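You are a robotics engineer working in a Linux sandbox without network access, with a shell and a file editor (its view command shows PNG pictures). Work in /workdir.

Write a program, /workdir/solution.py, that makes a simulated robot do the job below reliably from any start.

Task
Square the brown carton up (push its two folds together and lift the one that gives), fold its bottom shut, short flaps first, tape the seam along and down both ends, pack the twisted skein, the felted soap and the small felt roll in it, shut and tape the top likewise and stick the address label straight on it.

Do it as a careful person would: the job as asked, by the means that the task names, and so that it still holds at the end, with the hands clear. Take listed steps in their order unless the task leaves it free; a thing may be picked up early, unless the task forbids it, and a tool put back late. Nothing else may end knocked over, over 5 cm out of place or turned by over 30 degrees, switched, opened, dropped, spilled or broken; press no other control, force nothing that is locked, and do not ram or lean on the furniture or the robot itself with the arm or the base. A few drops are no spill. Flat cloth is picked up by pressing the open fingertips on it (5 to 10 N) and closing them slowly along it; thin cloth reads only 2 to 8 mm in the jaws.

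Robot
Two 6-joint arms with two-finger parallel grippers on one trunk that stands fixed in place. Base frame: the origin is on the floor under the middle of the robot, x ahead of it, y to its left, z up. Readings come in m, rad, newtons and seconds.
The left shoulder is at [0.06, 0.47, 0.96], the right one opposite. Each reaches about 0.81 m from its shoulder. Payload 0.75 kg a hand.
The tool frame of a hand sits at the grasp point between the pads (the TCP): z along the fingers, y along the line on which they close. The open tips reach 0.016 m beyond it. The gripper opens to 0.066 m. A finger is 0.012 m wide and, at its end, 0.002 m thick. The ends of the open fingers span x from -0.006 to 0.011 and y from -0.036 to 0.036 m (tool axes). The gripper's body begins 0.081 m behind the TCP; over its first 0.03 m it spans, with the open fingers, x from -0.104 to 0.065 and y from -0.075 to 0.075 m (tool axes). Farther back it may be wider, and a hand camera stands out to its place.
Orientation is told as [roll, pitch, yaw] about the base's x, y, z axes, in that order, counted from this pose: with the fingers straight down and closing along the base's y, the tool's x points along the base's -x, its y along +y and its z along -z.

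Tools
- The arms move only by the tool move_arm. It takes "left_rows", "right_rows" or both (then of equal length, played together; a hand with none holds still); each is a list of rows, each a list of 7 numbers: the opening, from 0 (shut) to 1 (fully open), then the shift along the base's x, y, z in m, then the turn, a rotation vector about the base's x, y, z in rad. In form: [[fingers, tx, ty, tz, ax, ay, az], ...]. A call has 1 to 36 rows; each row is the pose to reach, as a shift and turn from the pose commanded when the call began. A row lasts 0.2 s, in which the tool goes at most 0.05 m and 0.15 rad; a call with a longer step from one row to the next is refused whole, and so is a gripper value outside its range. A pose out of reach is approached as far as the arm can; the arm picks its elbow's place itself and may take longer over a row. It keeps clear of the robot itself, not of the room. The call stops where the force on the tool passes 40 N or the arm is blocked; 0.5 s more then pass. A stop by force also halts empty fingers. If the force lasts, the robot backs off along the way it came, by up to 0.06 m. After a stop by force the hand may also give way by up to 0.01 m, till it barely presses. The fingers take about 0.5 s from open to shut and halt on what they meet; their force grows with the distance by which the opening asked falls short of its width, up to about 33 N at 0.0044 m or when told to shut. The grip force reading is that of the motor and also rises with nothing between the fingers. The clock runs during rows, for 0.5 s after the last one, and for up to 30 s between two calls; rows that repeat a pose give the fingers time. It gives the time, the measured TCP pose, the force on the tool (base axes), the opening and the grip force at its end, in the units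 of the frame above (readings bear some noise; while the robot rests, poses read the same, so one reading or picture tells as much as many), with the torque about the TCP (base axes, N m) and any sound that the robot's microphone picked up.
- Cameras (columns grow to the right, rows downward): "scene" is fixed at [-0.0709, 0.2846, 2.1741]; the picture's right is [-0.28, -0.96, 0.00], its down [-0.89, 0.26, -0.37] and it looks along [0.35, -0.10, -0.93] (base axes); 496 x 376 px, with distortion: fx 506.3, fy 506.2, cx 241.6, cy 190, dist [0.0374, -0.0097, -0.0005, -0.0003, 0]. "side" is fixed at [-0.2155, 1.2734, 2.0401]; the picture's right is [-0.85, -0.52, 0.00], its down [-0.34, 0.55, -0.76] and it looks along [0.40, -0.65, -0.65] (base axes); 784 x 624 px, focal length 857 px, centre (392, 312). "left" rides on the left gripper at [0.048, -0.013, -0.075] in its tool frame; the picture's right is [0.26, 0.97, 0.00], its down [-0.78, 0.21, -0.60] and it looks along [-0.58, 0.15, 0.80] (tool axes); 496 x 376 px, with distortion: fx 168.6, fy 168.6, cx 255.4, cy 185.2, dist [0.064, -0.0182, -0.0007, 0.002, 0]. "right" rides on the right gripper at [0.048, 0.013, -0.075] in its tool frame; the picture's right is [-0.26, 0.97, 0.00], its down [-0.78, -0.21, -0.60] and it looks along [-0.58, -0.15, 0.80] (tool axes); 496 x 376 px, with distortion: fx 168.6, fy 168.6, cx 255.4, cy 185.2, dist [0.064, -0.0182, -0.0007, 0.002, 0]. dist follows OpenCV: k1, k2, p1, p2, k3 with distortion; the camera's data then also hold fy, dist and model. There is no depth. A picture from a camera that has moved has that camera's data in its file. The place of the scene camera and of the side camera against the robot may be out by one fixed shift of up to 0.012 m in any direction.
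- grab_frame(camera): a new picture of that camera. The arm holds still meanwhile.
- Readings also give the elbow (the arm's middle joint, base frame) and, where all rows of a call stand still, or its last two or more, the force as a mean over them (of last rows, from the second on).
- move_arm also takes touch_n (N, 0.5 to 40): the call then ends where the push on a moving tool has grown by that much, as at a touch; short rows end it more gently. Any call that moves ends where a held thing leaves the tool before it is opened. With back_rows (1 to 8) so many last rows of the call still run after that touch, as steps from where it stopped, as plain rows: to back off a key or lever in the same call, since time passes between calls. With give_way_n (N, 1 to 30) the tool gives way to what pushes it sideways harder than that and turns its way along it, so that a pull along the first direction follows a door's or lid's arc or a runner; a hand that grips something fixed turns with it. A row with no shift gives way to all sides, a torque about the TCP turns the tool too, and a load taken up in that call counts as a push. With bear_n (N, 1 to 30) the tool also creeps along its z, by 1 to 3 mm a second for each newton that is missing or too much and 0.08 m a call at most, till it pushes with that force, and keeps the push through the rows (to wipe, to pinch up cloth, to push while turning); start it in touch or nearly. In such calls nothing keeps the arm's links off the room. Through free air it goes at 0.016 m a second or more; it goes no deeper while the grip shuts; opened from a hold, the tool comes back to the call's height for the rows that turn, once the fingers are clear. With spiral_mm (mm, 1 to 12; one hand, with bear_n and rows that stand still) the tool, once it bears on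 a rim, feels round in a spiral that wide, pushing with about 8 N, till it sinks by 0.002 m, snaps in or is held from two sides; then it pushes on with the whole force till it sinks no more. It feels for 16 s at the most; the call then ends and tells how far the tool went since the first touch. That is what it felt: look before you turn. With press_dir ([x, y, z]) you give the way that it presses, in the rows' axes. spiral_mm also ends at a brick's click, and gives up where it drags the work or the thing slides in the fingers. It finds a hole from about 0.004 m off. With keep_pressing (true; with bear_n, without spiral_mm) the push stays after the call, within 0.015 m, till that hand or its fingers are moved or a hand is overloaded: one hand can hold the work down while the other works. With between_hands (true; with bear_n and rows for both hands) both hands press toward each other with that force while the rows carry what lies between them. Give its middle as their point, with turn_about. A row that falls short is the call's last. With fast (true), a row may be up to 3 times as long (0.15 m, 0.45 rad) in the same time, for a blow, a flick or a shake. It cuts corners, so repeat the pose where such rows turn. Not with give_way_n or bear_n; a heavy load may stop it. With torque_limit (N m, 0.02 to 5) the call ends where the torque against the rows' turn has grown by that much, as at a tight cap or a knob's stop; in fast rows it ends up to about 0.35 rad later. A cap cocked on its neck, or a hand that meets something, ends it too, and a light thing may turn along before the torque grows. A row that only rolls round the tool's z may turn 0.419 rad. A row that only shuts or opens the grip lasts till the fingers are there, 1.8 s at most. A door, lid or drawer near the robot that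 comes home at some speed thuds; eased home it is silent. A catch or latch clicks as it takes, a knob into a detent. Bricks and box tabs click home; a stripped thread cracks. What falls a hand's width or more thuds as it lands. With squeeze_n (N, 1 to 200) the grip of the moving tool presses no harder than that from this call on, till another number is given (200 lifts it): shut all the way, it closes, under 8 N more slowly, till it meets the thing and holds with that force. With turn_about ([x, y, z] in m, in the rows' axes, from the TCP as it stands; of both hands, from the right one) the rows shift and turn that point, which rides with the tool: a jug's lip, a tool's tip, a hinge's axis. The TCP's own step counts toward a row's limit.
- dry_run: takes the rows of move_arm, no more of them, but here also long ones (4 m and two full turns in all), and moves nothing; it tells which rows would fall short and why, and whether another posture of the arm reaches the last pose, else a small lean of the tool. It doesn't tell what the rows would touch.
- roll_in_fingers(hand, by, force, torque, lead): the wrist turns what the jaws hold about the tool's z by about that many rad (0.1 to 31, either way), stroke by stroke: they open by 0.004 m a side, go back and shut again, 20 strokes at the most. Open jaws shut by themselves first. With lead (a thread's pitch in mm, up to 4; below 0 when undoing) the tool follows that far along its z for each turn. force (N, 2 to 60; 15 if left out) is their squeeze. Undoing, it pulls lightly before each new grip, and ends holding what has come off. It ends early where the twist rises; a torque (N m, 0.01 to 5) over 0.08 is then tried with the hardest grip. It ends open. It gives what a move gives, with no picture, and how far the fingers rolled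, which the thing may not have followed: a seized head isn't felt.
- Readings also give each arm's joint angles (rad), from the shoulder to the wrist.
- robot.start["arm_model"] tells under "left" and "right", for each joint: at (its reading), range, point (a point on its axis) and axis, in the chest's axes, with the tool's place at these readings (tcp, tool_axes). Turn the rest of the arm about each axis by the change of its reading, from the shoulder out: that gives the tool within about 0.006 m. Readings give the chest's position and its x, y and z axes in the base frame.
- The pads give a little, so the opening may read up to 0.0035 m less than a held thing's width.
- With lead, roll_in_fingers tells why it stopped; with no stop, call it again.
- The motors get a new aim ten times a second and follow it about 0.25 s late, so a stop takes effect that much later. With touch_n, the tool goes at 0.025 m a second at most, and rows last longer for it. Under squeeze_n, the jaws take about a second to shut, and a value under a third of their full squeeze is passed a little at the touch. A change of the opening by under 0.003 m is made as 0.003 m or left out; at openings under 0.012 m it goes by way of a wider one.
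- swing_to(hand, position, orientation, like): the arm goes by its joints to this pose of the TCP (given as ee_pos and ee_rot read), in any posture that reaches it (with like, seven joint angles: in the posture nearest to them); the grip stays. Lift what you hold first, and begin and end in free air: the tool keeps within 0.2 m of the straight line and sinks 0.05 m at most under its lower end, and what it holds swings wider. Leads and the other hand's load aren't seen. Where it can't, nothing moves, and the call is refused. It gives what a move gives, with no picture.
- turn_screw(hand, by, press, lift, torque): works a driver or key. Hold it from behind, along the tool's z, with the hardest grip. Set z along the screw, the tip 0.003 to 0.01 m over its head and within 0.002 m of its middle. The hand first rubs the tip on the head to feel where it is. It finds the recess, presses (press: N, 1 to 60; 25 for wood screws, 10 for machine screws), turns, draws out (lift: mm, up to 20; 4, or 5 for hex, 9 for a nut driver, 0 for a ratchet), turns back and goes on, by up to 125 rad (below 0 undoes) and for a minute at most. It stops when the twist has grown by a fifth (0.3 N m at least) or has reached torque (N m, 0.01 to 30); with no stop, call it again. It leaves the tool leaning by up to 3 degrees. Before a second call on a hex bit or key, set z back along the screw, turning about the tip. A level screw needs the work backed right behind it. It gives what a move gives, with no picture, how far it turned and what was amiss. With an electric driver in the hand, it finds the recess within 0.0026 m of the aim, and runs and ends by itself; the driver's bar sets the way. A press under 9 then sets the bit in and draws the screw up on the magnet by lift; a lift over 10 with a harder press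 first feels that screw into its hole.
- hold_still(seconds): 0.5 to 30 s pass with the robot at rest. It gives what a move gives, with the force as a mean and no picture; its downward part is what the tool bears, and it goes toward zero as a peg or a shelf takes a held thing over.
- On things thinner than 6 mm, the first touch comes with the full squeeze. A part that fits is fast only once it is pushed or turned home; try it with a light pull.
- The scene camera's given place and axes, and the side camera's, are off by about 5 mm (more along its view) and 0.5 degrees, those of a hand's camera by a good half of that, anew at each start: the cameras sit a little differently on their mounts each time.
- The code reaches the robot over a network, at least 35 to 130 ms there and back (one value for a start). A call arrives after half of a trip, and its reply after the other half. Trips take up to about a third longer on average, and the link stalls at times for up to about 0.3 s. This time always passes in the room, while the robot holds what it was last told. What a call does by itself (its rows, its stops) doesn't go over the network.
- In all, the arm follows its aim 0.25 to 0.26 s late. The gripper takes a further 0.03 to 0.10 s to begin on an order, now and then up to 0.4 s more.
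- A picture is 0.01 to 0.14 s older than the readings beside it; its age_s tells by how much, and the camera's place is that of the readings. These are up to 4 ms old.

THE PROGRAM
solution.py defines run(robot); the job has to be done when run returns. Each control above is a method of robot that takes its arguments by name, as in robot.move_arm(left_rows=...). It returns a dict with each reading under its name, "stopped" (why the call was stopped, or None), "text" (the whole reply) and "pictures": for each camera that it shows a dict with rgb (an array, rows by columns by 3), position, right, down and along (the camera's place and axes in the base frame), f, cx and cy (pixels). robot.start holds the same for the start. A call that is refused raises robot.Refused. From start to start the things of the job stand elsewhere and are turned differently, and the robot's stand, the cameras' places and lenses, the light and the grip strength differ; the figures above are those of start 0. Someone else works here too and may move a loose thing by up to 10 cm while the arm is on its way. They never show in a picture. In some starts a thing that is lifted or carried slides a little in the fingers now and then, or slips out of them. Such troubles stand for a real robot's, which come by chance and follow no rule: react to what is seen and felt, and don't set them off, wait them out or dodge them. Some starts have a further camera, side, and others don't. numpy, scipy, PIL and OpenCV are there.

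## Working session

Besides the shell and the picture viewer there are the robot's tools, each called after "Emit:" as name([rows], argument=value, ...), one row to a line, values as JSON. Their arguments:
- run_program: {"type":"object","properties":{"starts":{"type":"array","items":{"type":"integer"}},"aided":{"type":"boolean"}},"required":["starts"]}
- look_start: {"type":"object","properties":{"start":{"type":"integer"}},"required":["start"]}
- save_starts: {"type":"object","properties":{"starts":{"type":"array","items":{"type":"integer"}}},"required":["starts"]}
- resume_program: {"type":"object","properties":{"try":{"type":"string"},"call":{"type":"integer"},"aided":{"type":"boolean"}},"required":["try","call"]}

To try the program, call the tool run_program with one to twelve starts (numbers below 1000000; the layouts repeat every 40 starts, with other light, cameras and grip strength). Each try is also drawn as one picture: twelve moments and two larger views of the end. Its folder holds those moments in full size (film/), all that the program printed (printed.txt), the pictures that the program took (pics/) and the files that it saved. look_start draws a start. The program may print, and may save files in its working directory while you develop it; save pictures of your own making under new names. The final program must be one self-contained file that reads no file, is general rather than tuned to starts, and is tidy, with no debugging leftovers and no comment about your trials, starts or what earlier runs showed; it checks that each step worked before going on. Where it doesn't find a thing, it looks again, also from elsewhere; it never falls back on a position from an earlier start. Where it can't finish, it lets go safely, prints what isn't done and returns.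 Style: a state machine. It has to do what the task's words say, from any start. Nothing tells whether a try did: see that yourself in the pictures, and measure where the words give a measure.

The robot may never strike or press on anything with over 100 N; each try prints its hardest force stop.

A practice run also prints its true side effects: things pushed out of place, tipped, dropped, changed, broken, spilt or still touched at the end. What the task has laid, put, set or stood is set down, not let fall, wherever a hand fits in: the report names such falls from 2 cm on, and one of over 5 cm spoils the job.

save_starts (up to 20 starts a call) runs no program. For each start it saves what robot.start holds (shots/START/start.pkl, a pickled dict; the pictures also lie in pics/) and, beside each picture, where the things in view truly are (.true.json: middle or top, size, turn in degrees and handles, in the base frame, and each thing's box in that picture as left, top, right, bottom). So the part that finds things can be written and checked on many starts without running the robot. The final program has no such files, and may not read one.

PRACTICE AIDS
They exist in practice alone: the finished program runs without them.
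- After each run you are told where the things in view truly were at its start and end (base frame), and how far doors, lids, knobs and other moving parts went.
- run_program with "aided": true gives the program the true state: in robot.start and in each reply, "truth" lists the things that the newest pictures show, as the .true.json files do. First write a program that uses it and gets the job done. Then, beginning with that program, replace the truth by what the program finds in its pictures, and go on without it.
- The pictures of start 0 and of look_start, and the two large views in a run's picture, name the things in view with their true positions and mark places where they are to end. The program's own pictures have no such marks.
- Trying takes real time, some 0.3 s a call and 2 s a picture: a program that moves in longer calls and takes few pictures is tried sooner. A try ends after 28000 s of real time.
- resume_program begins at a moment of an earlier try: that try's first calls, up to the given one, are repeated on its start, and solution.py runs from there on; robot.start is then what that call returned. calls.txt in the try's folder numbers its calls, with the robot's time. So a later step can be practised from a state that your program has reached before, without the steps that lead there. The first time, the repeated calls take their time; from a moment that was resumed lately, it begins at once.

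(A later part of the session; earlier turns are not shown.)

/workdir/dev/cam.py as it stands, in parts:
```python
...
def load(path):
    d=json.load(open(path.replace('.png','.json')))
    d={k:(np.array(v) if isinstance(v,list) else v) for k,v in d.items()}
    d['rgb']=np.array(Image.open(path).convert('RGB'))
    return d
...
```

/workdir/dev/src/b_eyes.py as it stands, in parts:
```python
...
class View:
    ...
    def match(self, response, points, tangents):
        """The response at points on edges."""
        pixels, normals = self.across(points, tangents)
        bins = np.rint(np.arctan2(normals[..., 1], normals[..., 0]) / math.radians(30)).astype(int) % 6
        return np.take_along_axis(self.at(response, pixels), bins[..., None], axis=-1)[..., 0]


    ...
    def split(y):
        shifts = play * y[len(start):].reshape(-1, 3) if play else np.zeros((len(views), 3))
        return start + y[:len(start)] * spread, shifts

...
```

```bash
cd /workdir; sed -n '/^class Arm/,/^class Hands/p' dev/src/a_base.py | grep -v '^$' | sed -n '1,175p'; sed -n 289,318p dev/src/c_job.py; sed -n '/^class Carton/,/def copy/p' dev/src/b_eyes.py | head -24; ls dev/*.py
```

```text
class Arm:
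    """Kinematics, corrected readings and the running command of one arm."""
    JOINTS = [0, 1, 3, 4, 5, 6]
    FRICTION = vec(0.0018, 0.0104, 0.0068, 0.0039, 0.0031, 0.0031)
    SAG = vec(0.0, 0.0375, 0.0174, 0.006, 0.051, 0.0)
    GIVE = 1 / vec(70, 250, 230, 80, 150, 80)
    BODY = np.array([[0, y, -0.095, 0.02] for y in (-0.06, -0.03, 0, 0.03, 0.06)]
                    + [[0, 0, z, 0.042] for z in (-0.125, -0.16, -0.2)]
                    + [[0.05, 0, -0.088, 0.018], [-0.06, 0, -0.115, 0.028], [-0.095, 0, -0.112, 0.028]])
    def __init__(self, name, start):
        self.name, self.side = name, 1 if name == "left" else -1
        model, chest = start["arm_model"][name], np.array(start["chest position"])
        self.q0 = np.array(model["at"])[self.JOINTS]
        self.range = np.array(model["range"])[self.JOINTS]
        self.points = np.array(model["point"])[self.JOINTS] + chest
        self.axes = np.array([unit(model["axis"][k]) for k in self.JOINTS])
        self.p0 = np.array(model["tcp"]) + chest
        self.R0 = Rotation.from_matrix(np.array(model["tool_axes"]).T).as_matrix()
        tcp, _, points, axes = self.fk(np.zeros(6))
        self.shoulder, self.upper = points[1], points[2] - points[1]
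        self.fore, self.hand = norm(points[4] - points[2]), norm(tcp - points[4])
        self.signs = np.sign(axes.sum(axis=1))
        self.offset, self.shift = np.zeros(6), np.zeros(3)
        self.grip, self.drag, self.push, self.load = 1.0, np.zeros(6), NONE, np.zeros((0, 4))
        self.holds, self.leeway = None, 0.071
        self.read(start)
        self.adopt()
        self.cmd = self.command(self.p, self.R, self.q)
    def read(self, reply):
        self.raw = (np.array(reply[self.name + "_ee_pos"], float),
                    Rotation.from_euler("xyz", reply[self.name + "_ee_rot"]).as_matrix() @ DOWN,
                    np.array(reply[self.name + "_joint angles"], float)[self.JOINTS])
        self.force = np.array(reply[self.name + "_force"], float)
        self.width = reply[self.name + "_width"]
        self.correct()
    def correct(self):
        """The true pose: the joints stand off their readings by fixed amounts."""
        p, R, q = self.raw
        self.q = q + self.offset
        (p0, R0), (p1, R1) = self.fk(q)[:2], self.fk(self.q)[:2]
        self.p, self.R = p + p1 - p0 + self.shift, R1 @ R0.T @ R
    def adopt(self):
        """Take the measured pose as the aim."""
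        self.aim, self.aim_q = (self.p.copy(), self.R.copy()), self.q.copy()
    @property
    def tip(self):
        return self.p + TIP * self.R[:, 2]
    @property
    def miss(self):
        return norm(self.p - self.aim[0]) + 0.05 * norm(rotvec(self.R @ self.aim[1].T))
    def range_to(self, place):
        """The level distance from the shoulder."""
        return norm(place[:2] - self.shoulder[:2])
    def fk(self, q):
        R, t, points, axes = np.eye(3), NONE, np.empty((6, 3)), np.empty((6, 3))
        for k in range(6):
            points[k], axes[k] = R @ self.points[k] + t, R @ self.axes[k]
            R = R @ turn(self.axes[k] * (q[k] - self.q0[k]))
            t = points[k] - R @ self.points[k]
        return R @ self.p0 + t, R @ self.R0, points, axes
    def pose(self, q):
        p, R = self.fk(q)[:2]
        return p + self.shift, R
    def postures(self, p, R):
        """Both sets of joint angles that give this pose, and how far the wrist is beyond full stretch."""
        reach = p - self.shift - self.hand * R[:, 2] - self.shoulder
        upper, fore = norm(self.upper), self.fore
        beyond = norm(reach) - 0.982 * (upper + fore)
        span = norm(reach) - max(beyond, 0.0)
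        bend = math.acos(max(-1.0, (span ** 2 - upper ** 2 - fore ** 2) / (2 * upper * fore)))
        slope = math.acos(reach[2] / norm(reach)) - math.atan2(fore * math.sin(bend), upper + fore * math.cos(bend))
        waist, crank = math.atan2(reach[1], reach[0]), math.atan2(self.upper[0], self.upper[2])
        M = turn(-Y * (slope + bend)) @ turn(-Z * waist) @ R
        roll, spin = math.atan2(M[1, 2], M[0, 2]), math.atan2(M[2, 1], -M[2, 0])
        pitch = math.atan2(math.hypot(M[0, 2], M[1, 2]), M[2, 2])
        both = [vec(waist, slope - crank, bend + crank, roll + k * math.pi, pitch * (1 - 2 * k), spin + k * math.pi)
                for k in (0, 1)]
        return [wrap(q * self.signs, 2 * math.pi) for q in both], beyond
    def droop(self, p, R):
        """The shoulder's angle at this pose."""
        return self.postures(p, R)[0][0][1]
    def eased(self, elbow):
        """The pose with this angle of the elbow and the shoulder as it is, in which the fingers still point at their aim."""
        (p, R), wrist = self.aim, self.fk(np.r_[self.aim_q[:2], elbow, self.aim_q[3:]])[2][4] + self.shift
        return wrist + self.hand * unit(p - wrist), turn(np.cross(R[:, 2], unit(p - wrist))) @ R
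    def follow(self, p, R, near):
        """The posture nearest to a given one, whatever the joints' ranges."""
        both, beyond = self.postures(p, R)
        return near + min((wrap(q - near, 2 * math.pi) for q in both), key=norm), beyond
    def room(self, q):
        """How far each joint is from the end of its range."""
        return np.minimum(q - self.offset - self.range[:, 0], self.range[:, 1] - q + self.offset)
    def ik(self, p, R, near=None):
        """The posture for a pose, and by how much it fails to give it."""
        q, beyond = self.follow(p, R, self.aim_q if near is None else near)
        inside = np.clip(q, *(self.range.T + self.offset))
        return inside, max(beyond, 0.0) + 0.2 * norm(q - inside)
    def command(self, p, R, q):
        """The pose to ask for, so that the soft joints come to rest at p, R."""
        at, axes_now, points, axes = self.fk(q)
        lever = np.cross(axes, at - 0.1 * axes_now[:, 2] - points) @ Z
        dq = self.drag + self.SAG * lever + self.GIVE * (np.cross(axes, at - points) @ self.push) - self.offset
        there, axes_there = self.fk(q + dq)[:2]
        return p - self.shift + there - at, axes_there @ axes_now.T @ R
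    def hardest(self, direction):
        """The push that takes the command as far from the tool as the robot allows without calling it blocked."""
        at, _, points, axes = self.fk(self.q)
        levers = np.cross(axes, at - points)
        return self.leeway / norm(self.GIVE * (levers @ direction) @ levers)
    def row(self, p, R, gain):
        """Advance the aim to p, R and give the pose to ask for."""
        q, miss = self.ik(p, R)
        if miss > 0.002:
            p, R = self.pose(q)
        self.drag = np.clip(self.drag + gain * (q - self.aim_q), -self.FRICTION, self.FRICTION)
        self.aim, self.aim_q = (p, R), q
        return self.command(p, R, q)
    def halt(self, row, reset):
        """A stop leaves the command on the row's line as far along as the tool got, or resets it to hold the tool there."""
        (p0, _), (p1, R1) = row
        along = unit(p1 - p0) if norm(p1 - p0) > 1e-5 else NONE
        self.push = NONE
        self.adopt()
        self.cmd = p0 + along * np.clip(np.dot(self.raw[0] - p0, along), 0.0, norm(p1 - p0)), R1
        if reset:
            self.cmd, self.leeway = self.command(self.p, self.R, self.q), 0.94 * self.leeway
    def shrugs_off(self, why, goal):
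        """Whether a stop on the way to a goal is harmless: a row out of reach, a low shoulder that sticks as it rises, or the loss of nothing."""
        stuck = "force on the tool" in why and self.q[1] > max(0.75, self.droop(*goal[:2]) + 0.03)
        short = "out of reach" in why and "would meet" not in why
        return self.name + " hand" in why and (stuck or short or "left the tool" in why and not self.holds)
    def learn(self, gain):
        """In free air, what the tool misses its aim by is put down to the command."""
        (p, R), (cp, cR) = self.aim, self.cmd
        self.cmd = cp + gain * (self.p - p), turn(gain * rotvec(self.R @ R.T)) @ cR
    def steer(self, axis, point=NONE):
        """Likewise, but only along one axis and for a point that rides with the tool; the next move makes it good."""
        miss = 0.7 * np.dot(self.p + self.R @ point - self.aim[0] - self.aim[1] @ point, axis) * axis
        self.cmd, self.aim = ((p + miss, R) for p, R in (self.cmd, self.aim))
        self.aim_q = self.ik(*self.aim)[0]
    def balls(self, p, R, grip=None):
        """The hand as balls; with an opening also its fingers and what they hold."""
        local = self.BODY
        if grip is not None:
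            fingers = [[0.002, k * (grip * JAWS / 2 + y), z, r] for k in (1, -1)
                       for y, z, r in ((0.002, 0.01, 0.007), (0.006, -0.012, 0.013), (0.012, -0.04, 0.022))]
            local = np.vstack([local, fingers, self.load])
        return np.column_stack([p + local[:, :3] @ R.T, local[:, 3]])
    def blocks(self):
        """The hand and forearm, where they are aimed, as obstacles for the other arm."""
        p, R = self.aim
        points = self.fk(self.aim_q)[2]
        spans = [((-0.02, -0.077, -0.115), (0.02, 0.077, -0.076)), ((-0.12, -0.025, -0.14), (0.066, 0.025, -0.08)),
                 ((-0.04, -0.04, -0.24), (0.04, 0.04, -0.1)),
                 ((-0.02, -0.02 - self.grip * JAWS / 2, -0.08), (0.025, 0.02 + self.grip * JAWS / 2, -0.02))]
        hand = [(p + R @ np.add(low, high) / 2, R, np.subtract(high, low) / 2) for low, high in spans]
        return hand + [block(points[4] + (points[2] - points[4]) * k, 0, [0.07] * 3) for k in (0.2, 0.4, 0.6)]
    def strain(self, poses, q):
        """What it costs in reach, joint room and turning of the wrist to lead the tool from a posture through these poses."""
        worst, turned = 0.0, 0.0
        for p, R, *_ in poses:
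            last, (q, beyond) = q, self.follow(p, R, q)
            tight = np.maximum(0.0, 0.2 - self.room(q))
            worst = max(worst, 100 * max(0.0, beyond) + 10 * max(0.0, beyond + 0.052) + 20 * np.dot(tight, tight)
                        + np.interp(abs(q[4]), [0, 0.25, 0.5], [1.7, 0.2, 0]))
            turned += abs(q[3] - last[3])
        return worst + 0.1 * turned
    def rate(self, poses):
        """The least cost of these poses, with that of getting to the posture to begin in; and that posture."""
        return min(((self.strain(poses, q) + 0.03 * norm(q - self.aim_q) + 0.2 * (q[4] * self.aim_q[4] < 0) + 0.5 * (q[4] < 0), q)
                    for q in self.postures(*poses[0][:2])[0]), key=lambda rated: rated[0])
class Hands:
    def berth(self, yaw, wish, nearest=0.36, gap=0.045):
        """A place for the standing carton at the table's front, as near to the y wished for as other things allow."""
        x = max(nearest, self.front + 0.03 + 0.05 * abs(cos(yaw)) + 0.025 * abs(sin(yaw)))
        rim = np.array([rot(Z, yaw) @ vec(a, b, 0.03) for a in np.linspace(-0.105, 0.105, 5) for b in (-0.07, 0, 0.07)])
        things = [b for name in ITEMS for b in self.solid.get(name, [])]
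        hand = self.R.balls(*self.to_handle(self.homes["gun"][0], 25, 0)[-1])

        def cost(y):
            balls = np.column_stack([rim + vec(x, y, TABLE), np.full(len(rim), gap)])
            walls = block((x, y, TABLE), yaw, (LONG + 0.03, SHORT + 0.03, 0.36))
            return abs(y - wish) + 8 * overlap(balls, self.solid["gun"]) + 5 * overlap(balls, things) + 8 * overlap(hand, [walls])

        return vec(x, min(np.arange(-0.08, 0.12, 0.005), key=cost), yaw)

    def taping_berth(self):
        """With the seam across the right arm, the gun reaches both of its ends."""
        place = self.berth(ramp(self.front, 0.33, 0.38, -27, -35), ramp(self.front, 0.29, 0.37, 0.015, -0.01),
                           0.385 if self.carton.pose == "upright" else 0.36, 0.028)
        return level(place, azimuth(place - self.R.shoulder) - ramp(self.R.range_to(place), 0.62, 0.65, 84, 87.5))

    @property
    def astray(self):
        return apart(self.carton.numbers, self.taping_berth()) > 0.035 + 0.01 * self.visits["shove"]

    @property
    def packing_y(self):
        """The farther off the table is, the nearer to the left arm the carton is packed."""
        return ramp(self.front, 0.28, 0.38, 0.04, 0.09)

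    def packing_berth(self):
class Carton:
    """The squared carton. Its numbers: x, y, heading of the far end, shear, and the angles of the upper flaps."""

    # How it is turned from standing, how high the middle of its walls lies and how far it reaches below that.
    POSES = {"lying": (rot(X, 90), 0.074, 0.1205), "bottom up": (np.eye(3), 0.1215, 0.1205),
             "on end": (rot(Y, -90), 0.109, 0.052), "upright": (np.eye(3), 0.052, 0.052)}

    def __init__(self, pose, x, y, yaw, shear=0.0):
        self.pose, self.numbers = pose, vec(x, y, yaw, shear, 0, 0, 0, 0)
        self.attitude, self.lift, self.foot = self.POSES[pose]

    def at(self, place):
        """The same carton in another place."""
        twin = Carton(self.pose, *place)
        twin.numbers[3:] = self.numbers[3:]
        return twin

    @property
    def middle(self):
        return level(self.numbers, TABLE + self.lift)

    @property
    def top(self):
        return self.middle + 0.053 * Z
dev/ba.py
dev/ba2.py
dev/ba3.py
dev/base.py
dev/c_job_planB.py
dev/cam.py
dev/dbg.py
dev/draw.py
dev/e1.py
dev/e10.py
dev/e11.py
dev/e12.py
dev/e13.py
dev/e14.py
dev/e15.py
dev/e16.py
dev/e17.py
dev/e18.py
dev/e19.py
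dev/e2.py
dev/e20.py
dev/e21.py
dev/e22.py
dev/e23.py
dev/e24.py
dev/e25.py
dev/e26.py
dev/e27.py
dev/e28.py
dev/e29.py
dev/e3.py
dev/e30.py
dev/e31.py
dev/e32.py
dev/e33.py
dev/e34.py
dev/e35.py
dev/e36.py
dev/e37.py
dev/e4.py
dev/e5.py
dev/e6.py
dev/e7.py
dev/e8.py
dev/e9.py
dev/ed.py
dev/edge.py
dev/endwalls.py
dev/faces.py
dev/fitkp.py
dev/fitkp2.py
dev/fitlib.py
dev/gunlib.py
dev/held.py
dev/labstat.py
dev/lay.py
dev/lay2.py
dev/lf.py
dev/mont.py
dev/moved.py
dev/o1.py
dev/o2.py
dev/o3.py
dev/o4.py
dev/o5.py
dev/o6.py
dev/o7.py
dev/o8.py
dev/off.py
dev/ov.py
dev/plog.py
dev/reach1.py
dev/reach2.py
dev/reach3.py
dev/sheet.py
dev/show.py
dev/sim.py
dev/sq2.py
dev/sq3.py
dev/sqstat.py
dev/steps1.py
dev/ststat.py
dev/tq.py
dev/tstat.py
```

```bash
cd /workdir; mkdir -p tmp/src180; cp dev/src/*.py tmp/src180/; cat dev/off.py | head -30; ls runs/178_start203/ | grep -v "^fit\|^state\|^tape" | tr '\n' ' '; ls runs/178_start203/state*.pkl | sed 's/.*state//' | tr '\n' ' '; python3 - <<'E'
import pickle,glob,numpy as np
s=pickle.load(open(glob.glob('/workdir/shots/*/start.pkl')[0],'rb'))
print(np.degrees(s['arm_model']['right']['range']).round().tolist())
E
grep -n "spot\|==" runs/178_start203/log.txt | sed -n '/tape 2/,/take_gun/p' | head -30; ls runs/17[2-8]*/spot*.pkl | wc -l; nproc
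```

```text
import sys, pickle, time, glob
sys.path.insert(0, '/workdir/dev')
exec(open('/workdir/dev/src/a_base.py').read()); exec(open('/workdir/dev/src/b_eyes.py').read())
import lay
from PIL import Image
np.set_printoptions(precision=1, suppress=True, linewidth=200)
class Fake:
    def __init__(self, start): self.start = start
def survey(s):
    start, log = pickle.load(open(f'/workdir/runs/060_start{s}/survey.pkl', 'rb'))
    h = Hands(Fake(start)); e = Eyes(h); views = []
    for cam, r in log:
        a = {'left': h.L, 'right': h.R}.get(cam)
        if a:
            a.read(start); p0, R0, _ = a.raw; c0 = start['pictures'][cam]; c = r['pictures'][cam]
            A = lambda c: np.column_stack([c[k] for k in ("right", "down", "along")])
            R = Rotation.from_matrix(A(c) @ A(c0).T @ R0).as_matrix(); p = c['position'] - R @ R0.T @ (c0['position'] - p0)
            a.raw = p, R, max(a.postures(p, R)[0], key=lambda q: q[4])
        views.append(View(r['pictures'][cam], cam, {'left': h.L, 'right': h.R}.get(cam)))
    truth = {t['name']: t for _, r in log for t in r['truth']}
    return h, e, views, {**lay.things(s), **truth}
def calibrated(s):
    h, e, views, T = survey(s)
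    h.L.offset, h.L.shift, h.R.offset, h.R.shift, e.mounts = pickle.load(open(f'/workdir/tmp/cal{s}.pkl', 'rb'))
    for v in views: v.place(e.mounts[v.camera])
    e.balance(views, (*T['brown carton']['centre'][:2], T['brown carton']['yaw']))
    return h, e, views, T
calls.txt film.png forces.txt log.txt printed.txt solution.py spot301.pkl spot304.pkl spot307.pkl spot310.pkl spot312.pkl spot315.pkl spot318.pkl spot321.pkl spot327.pkl spot330.pkl spot333.pkl spot336.pkl spot338.pkl spot341.pkl spot344.pkl spot347.pkl spot353.pkl spot356.pkl spot359.pkl spot362.pkl spot364.pkl spot367.pkl spot370.pkl spot373.pkl spot379.pkl spot382.pkl spot385.pkl spot388.pkl spot390.pkl spot393.pkl spot396.pkl spot399.pkl 275.pkl 296.pkl 299.pkl 310.pkl 321.pkl 325.pkl 336.pkl 347.pkl 351.pkl 362.pkl 373.pkl 377.pkl 388.pkl 399.pkl 403.pkl 418.pkl 430.pkl 437.pkl [[-175.0, 175.0], [-104.0, 70.0], [0.0, 0.0], [2.0, 178.0], [-175.0, 175.0], [-105.0, 126.0], [-175.0, 175.0]]
1:== tape 275
48:== recover 296
52:== drag_gun 299
53:  spot gun [  0.394  -0.03  -95.895] 0.33 err [ 48. -40.] -33
55:  spot gun [ 0.582  0.066 23.684] 0.22 err [236.  56.] 87
57:  spot gun [ 0.593  0.093 31.766] 0.28 err [247.  83.] -85
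59:  spot gun [ 0.587  0.091 25.038] 0.27 err [241.  81.] 88
61:== lay_gun 310
62:  spot standing gun [  0.376  -0.025 -90.563] 0.15 err [ 30. -35.] -28
64:  spot standing gun [   0.447    0.26  -153.717] 0.43 err [101. 250.] 89
66:  spot standing gun [ 0.373  0.224 26.151] 0.25 err [ 27. 214.] 89
68:  spot standing gun [ 0.373  0.224 25.972] 0.25 err [ 27. 214.] 89
70:== recover 321
77:== drag_gun 325
78:  spot gun [  0.417   0.067 163.769] 0.30 err [71. 57.] 47
80:  spot gun [ 0.582  0.065 24.051] 0.32 err [236.  55.] 87
82:  spot gun [ 0.591  0.092 32.609] 0.27 err [245.  82.] -84
84:  spot gun [ 0.587  0.093 26.134] 0.27 err [241.  83.] 89
86:== lay_gun 336
87:  spot standing gun [  0.376  -0.025 -90.738] 0.15 err [ 30. -35.] -28
89:  spot standing gun [ 0.373  0.224 26.536] 0.41 err [ 27. 214.] 90
91:  spot standing gun [ 0.373  0.224 26.219] 0.25 err [ 27. 214.] 89
93:  spot standing gun [ 0.373  0.224 26.225] 0.25 err [ 27. 214.] 89
95:== recover 347
102:== drag_gun 351
103:  spot gun [  0.416   0.058 167.461] 0.29 err [70. 48.] 50
105:  spot gun [ 0.583  0.064 23.47 ] 0.39 err [237.  54.] 86
107:  spot gun [ 0.581  0.071 25.687] 0.27 err [235.  61.] 89
109:  spot gun [ 0.587  0.093 26.242] 0.25 err [241.  83.] 89
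111:== lay_gun 362
613
2
```

```bash
cd /workdir; cat > dev/drops.py <<'E'
import glob,re,cv2,numpy as np,sys
tiles=[]
for run,n in (("098_start6",451),("102_start6",9999),("150_start124",226),("172_start179",276),("177_start200",223),("178_start203",296),("178_start203",430),("169_start166",210),("157_start153",504)):
    P=sorted(glob.glob(f"runs/{run}/pics/*_scene.png"))
    if not P: print(run,"no pics"); continue
    base=0
    m=re.match(r"== \w+ (\d+)",open(f"runs/{run}/log.txt").readline()); base=int(m.group(1)) if m else 0
    c=[p for p in P if int(p.split('/')[-1][:3])>(n-base)*1.14] or P[-1:]
    im=cv2.imread(c[min(1,len(c)-1)])[0:300,60:460]; cv2.putText(im,run+" "+c[0][-13:-10],(5,20),0,0.6,(0,255,255),2); tiles.append(im)
while len(tiles)%3: tiles.append(np.zeros_like(tiles[0]))
cv2.imwrite("tmp/a.png",np.vstack([np.hstack(tiles[i:i+3]) for i in range(0,len(tiles),3)]))
E
python3 dev/drops.py; grep -l "lay_gun" runs/*/printed.txt | tr '\n' ' '; tail -1 runs/177_start203/printed.txt | cut -c1-400
```

```text
098_start6 no pics
102_start6 no pics
150_start124 no pics
172_start179 no pics
177_start200 no pics
178_start203 no pics
178_start203 no pics
169_start166 no pics
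157_start153 no pics
runs/173_start179/printed.txt runs/174_start179/printed.txt runs/178_start203/printed.txt runs/186_start239/printed.txt survey@0 survey@32 survey@63 survey@94 survey@125 make_room@156 square@156 inspect_lying@175 stand_up@179 short@193 crease_far@212 near@226 right@249 left@255 take_gun@262 right_gun@270 tape@275 right_gun@305 tape@308 put_gun@333 check_tape@343 shove@357 check_tape@375 left@387 take_gun@394 right_gun@405 tape@410 right_gun@440 tape@443 put_gun@464 check_tape@469 shove@483 check_tape@501 left@513 tTraceback (most recent call last):
  File "/workdir/dev/drops.py", line 11, in <module>
    cv2.imwrite("tmp/a.png",np.vstack([np.hstack(tiles[i:i+3]) for i in range(0,len(tiles),3)]))
                            ~~~~~~~~~^^^^^^^^^^^^^^^^^^^^^^^^^^^^^^^^^^^^^^^^^^^^^^^^^^^^^^^^^^
    return _nx.concatenate(arrs, 0, dtype=dtype, casting=casting)
           ~~~~~~~~~~~~~~~^^^^^^^^^^^^^^^^^^^^^^^^^^^^^^^^^^^^^^^
ValueError: need at least one array to concatenate
```

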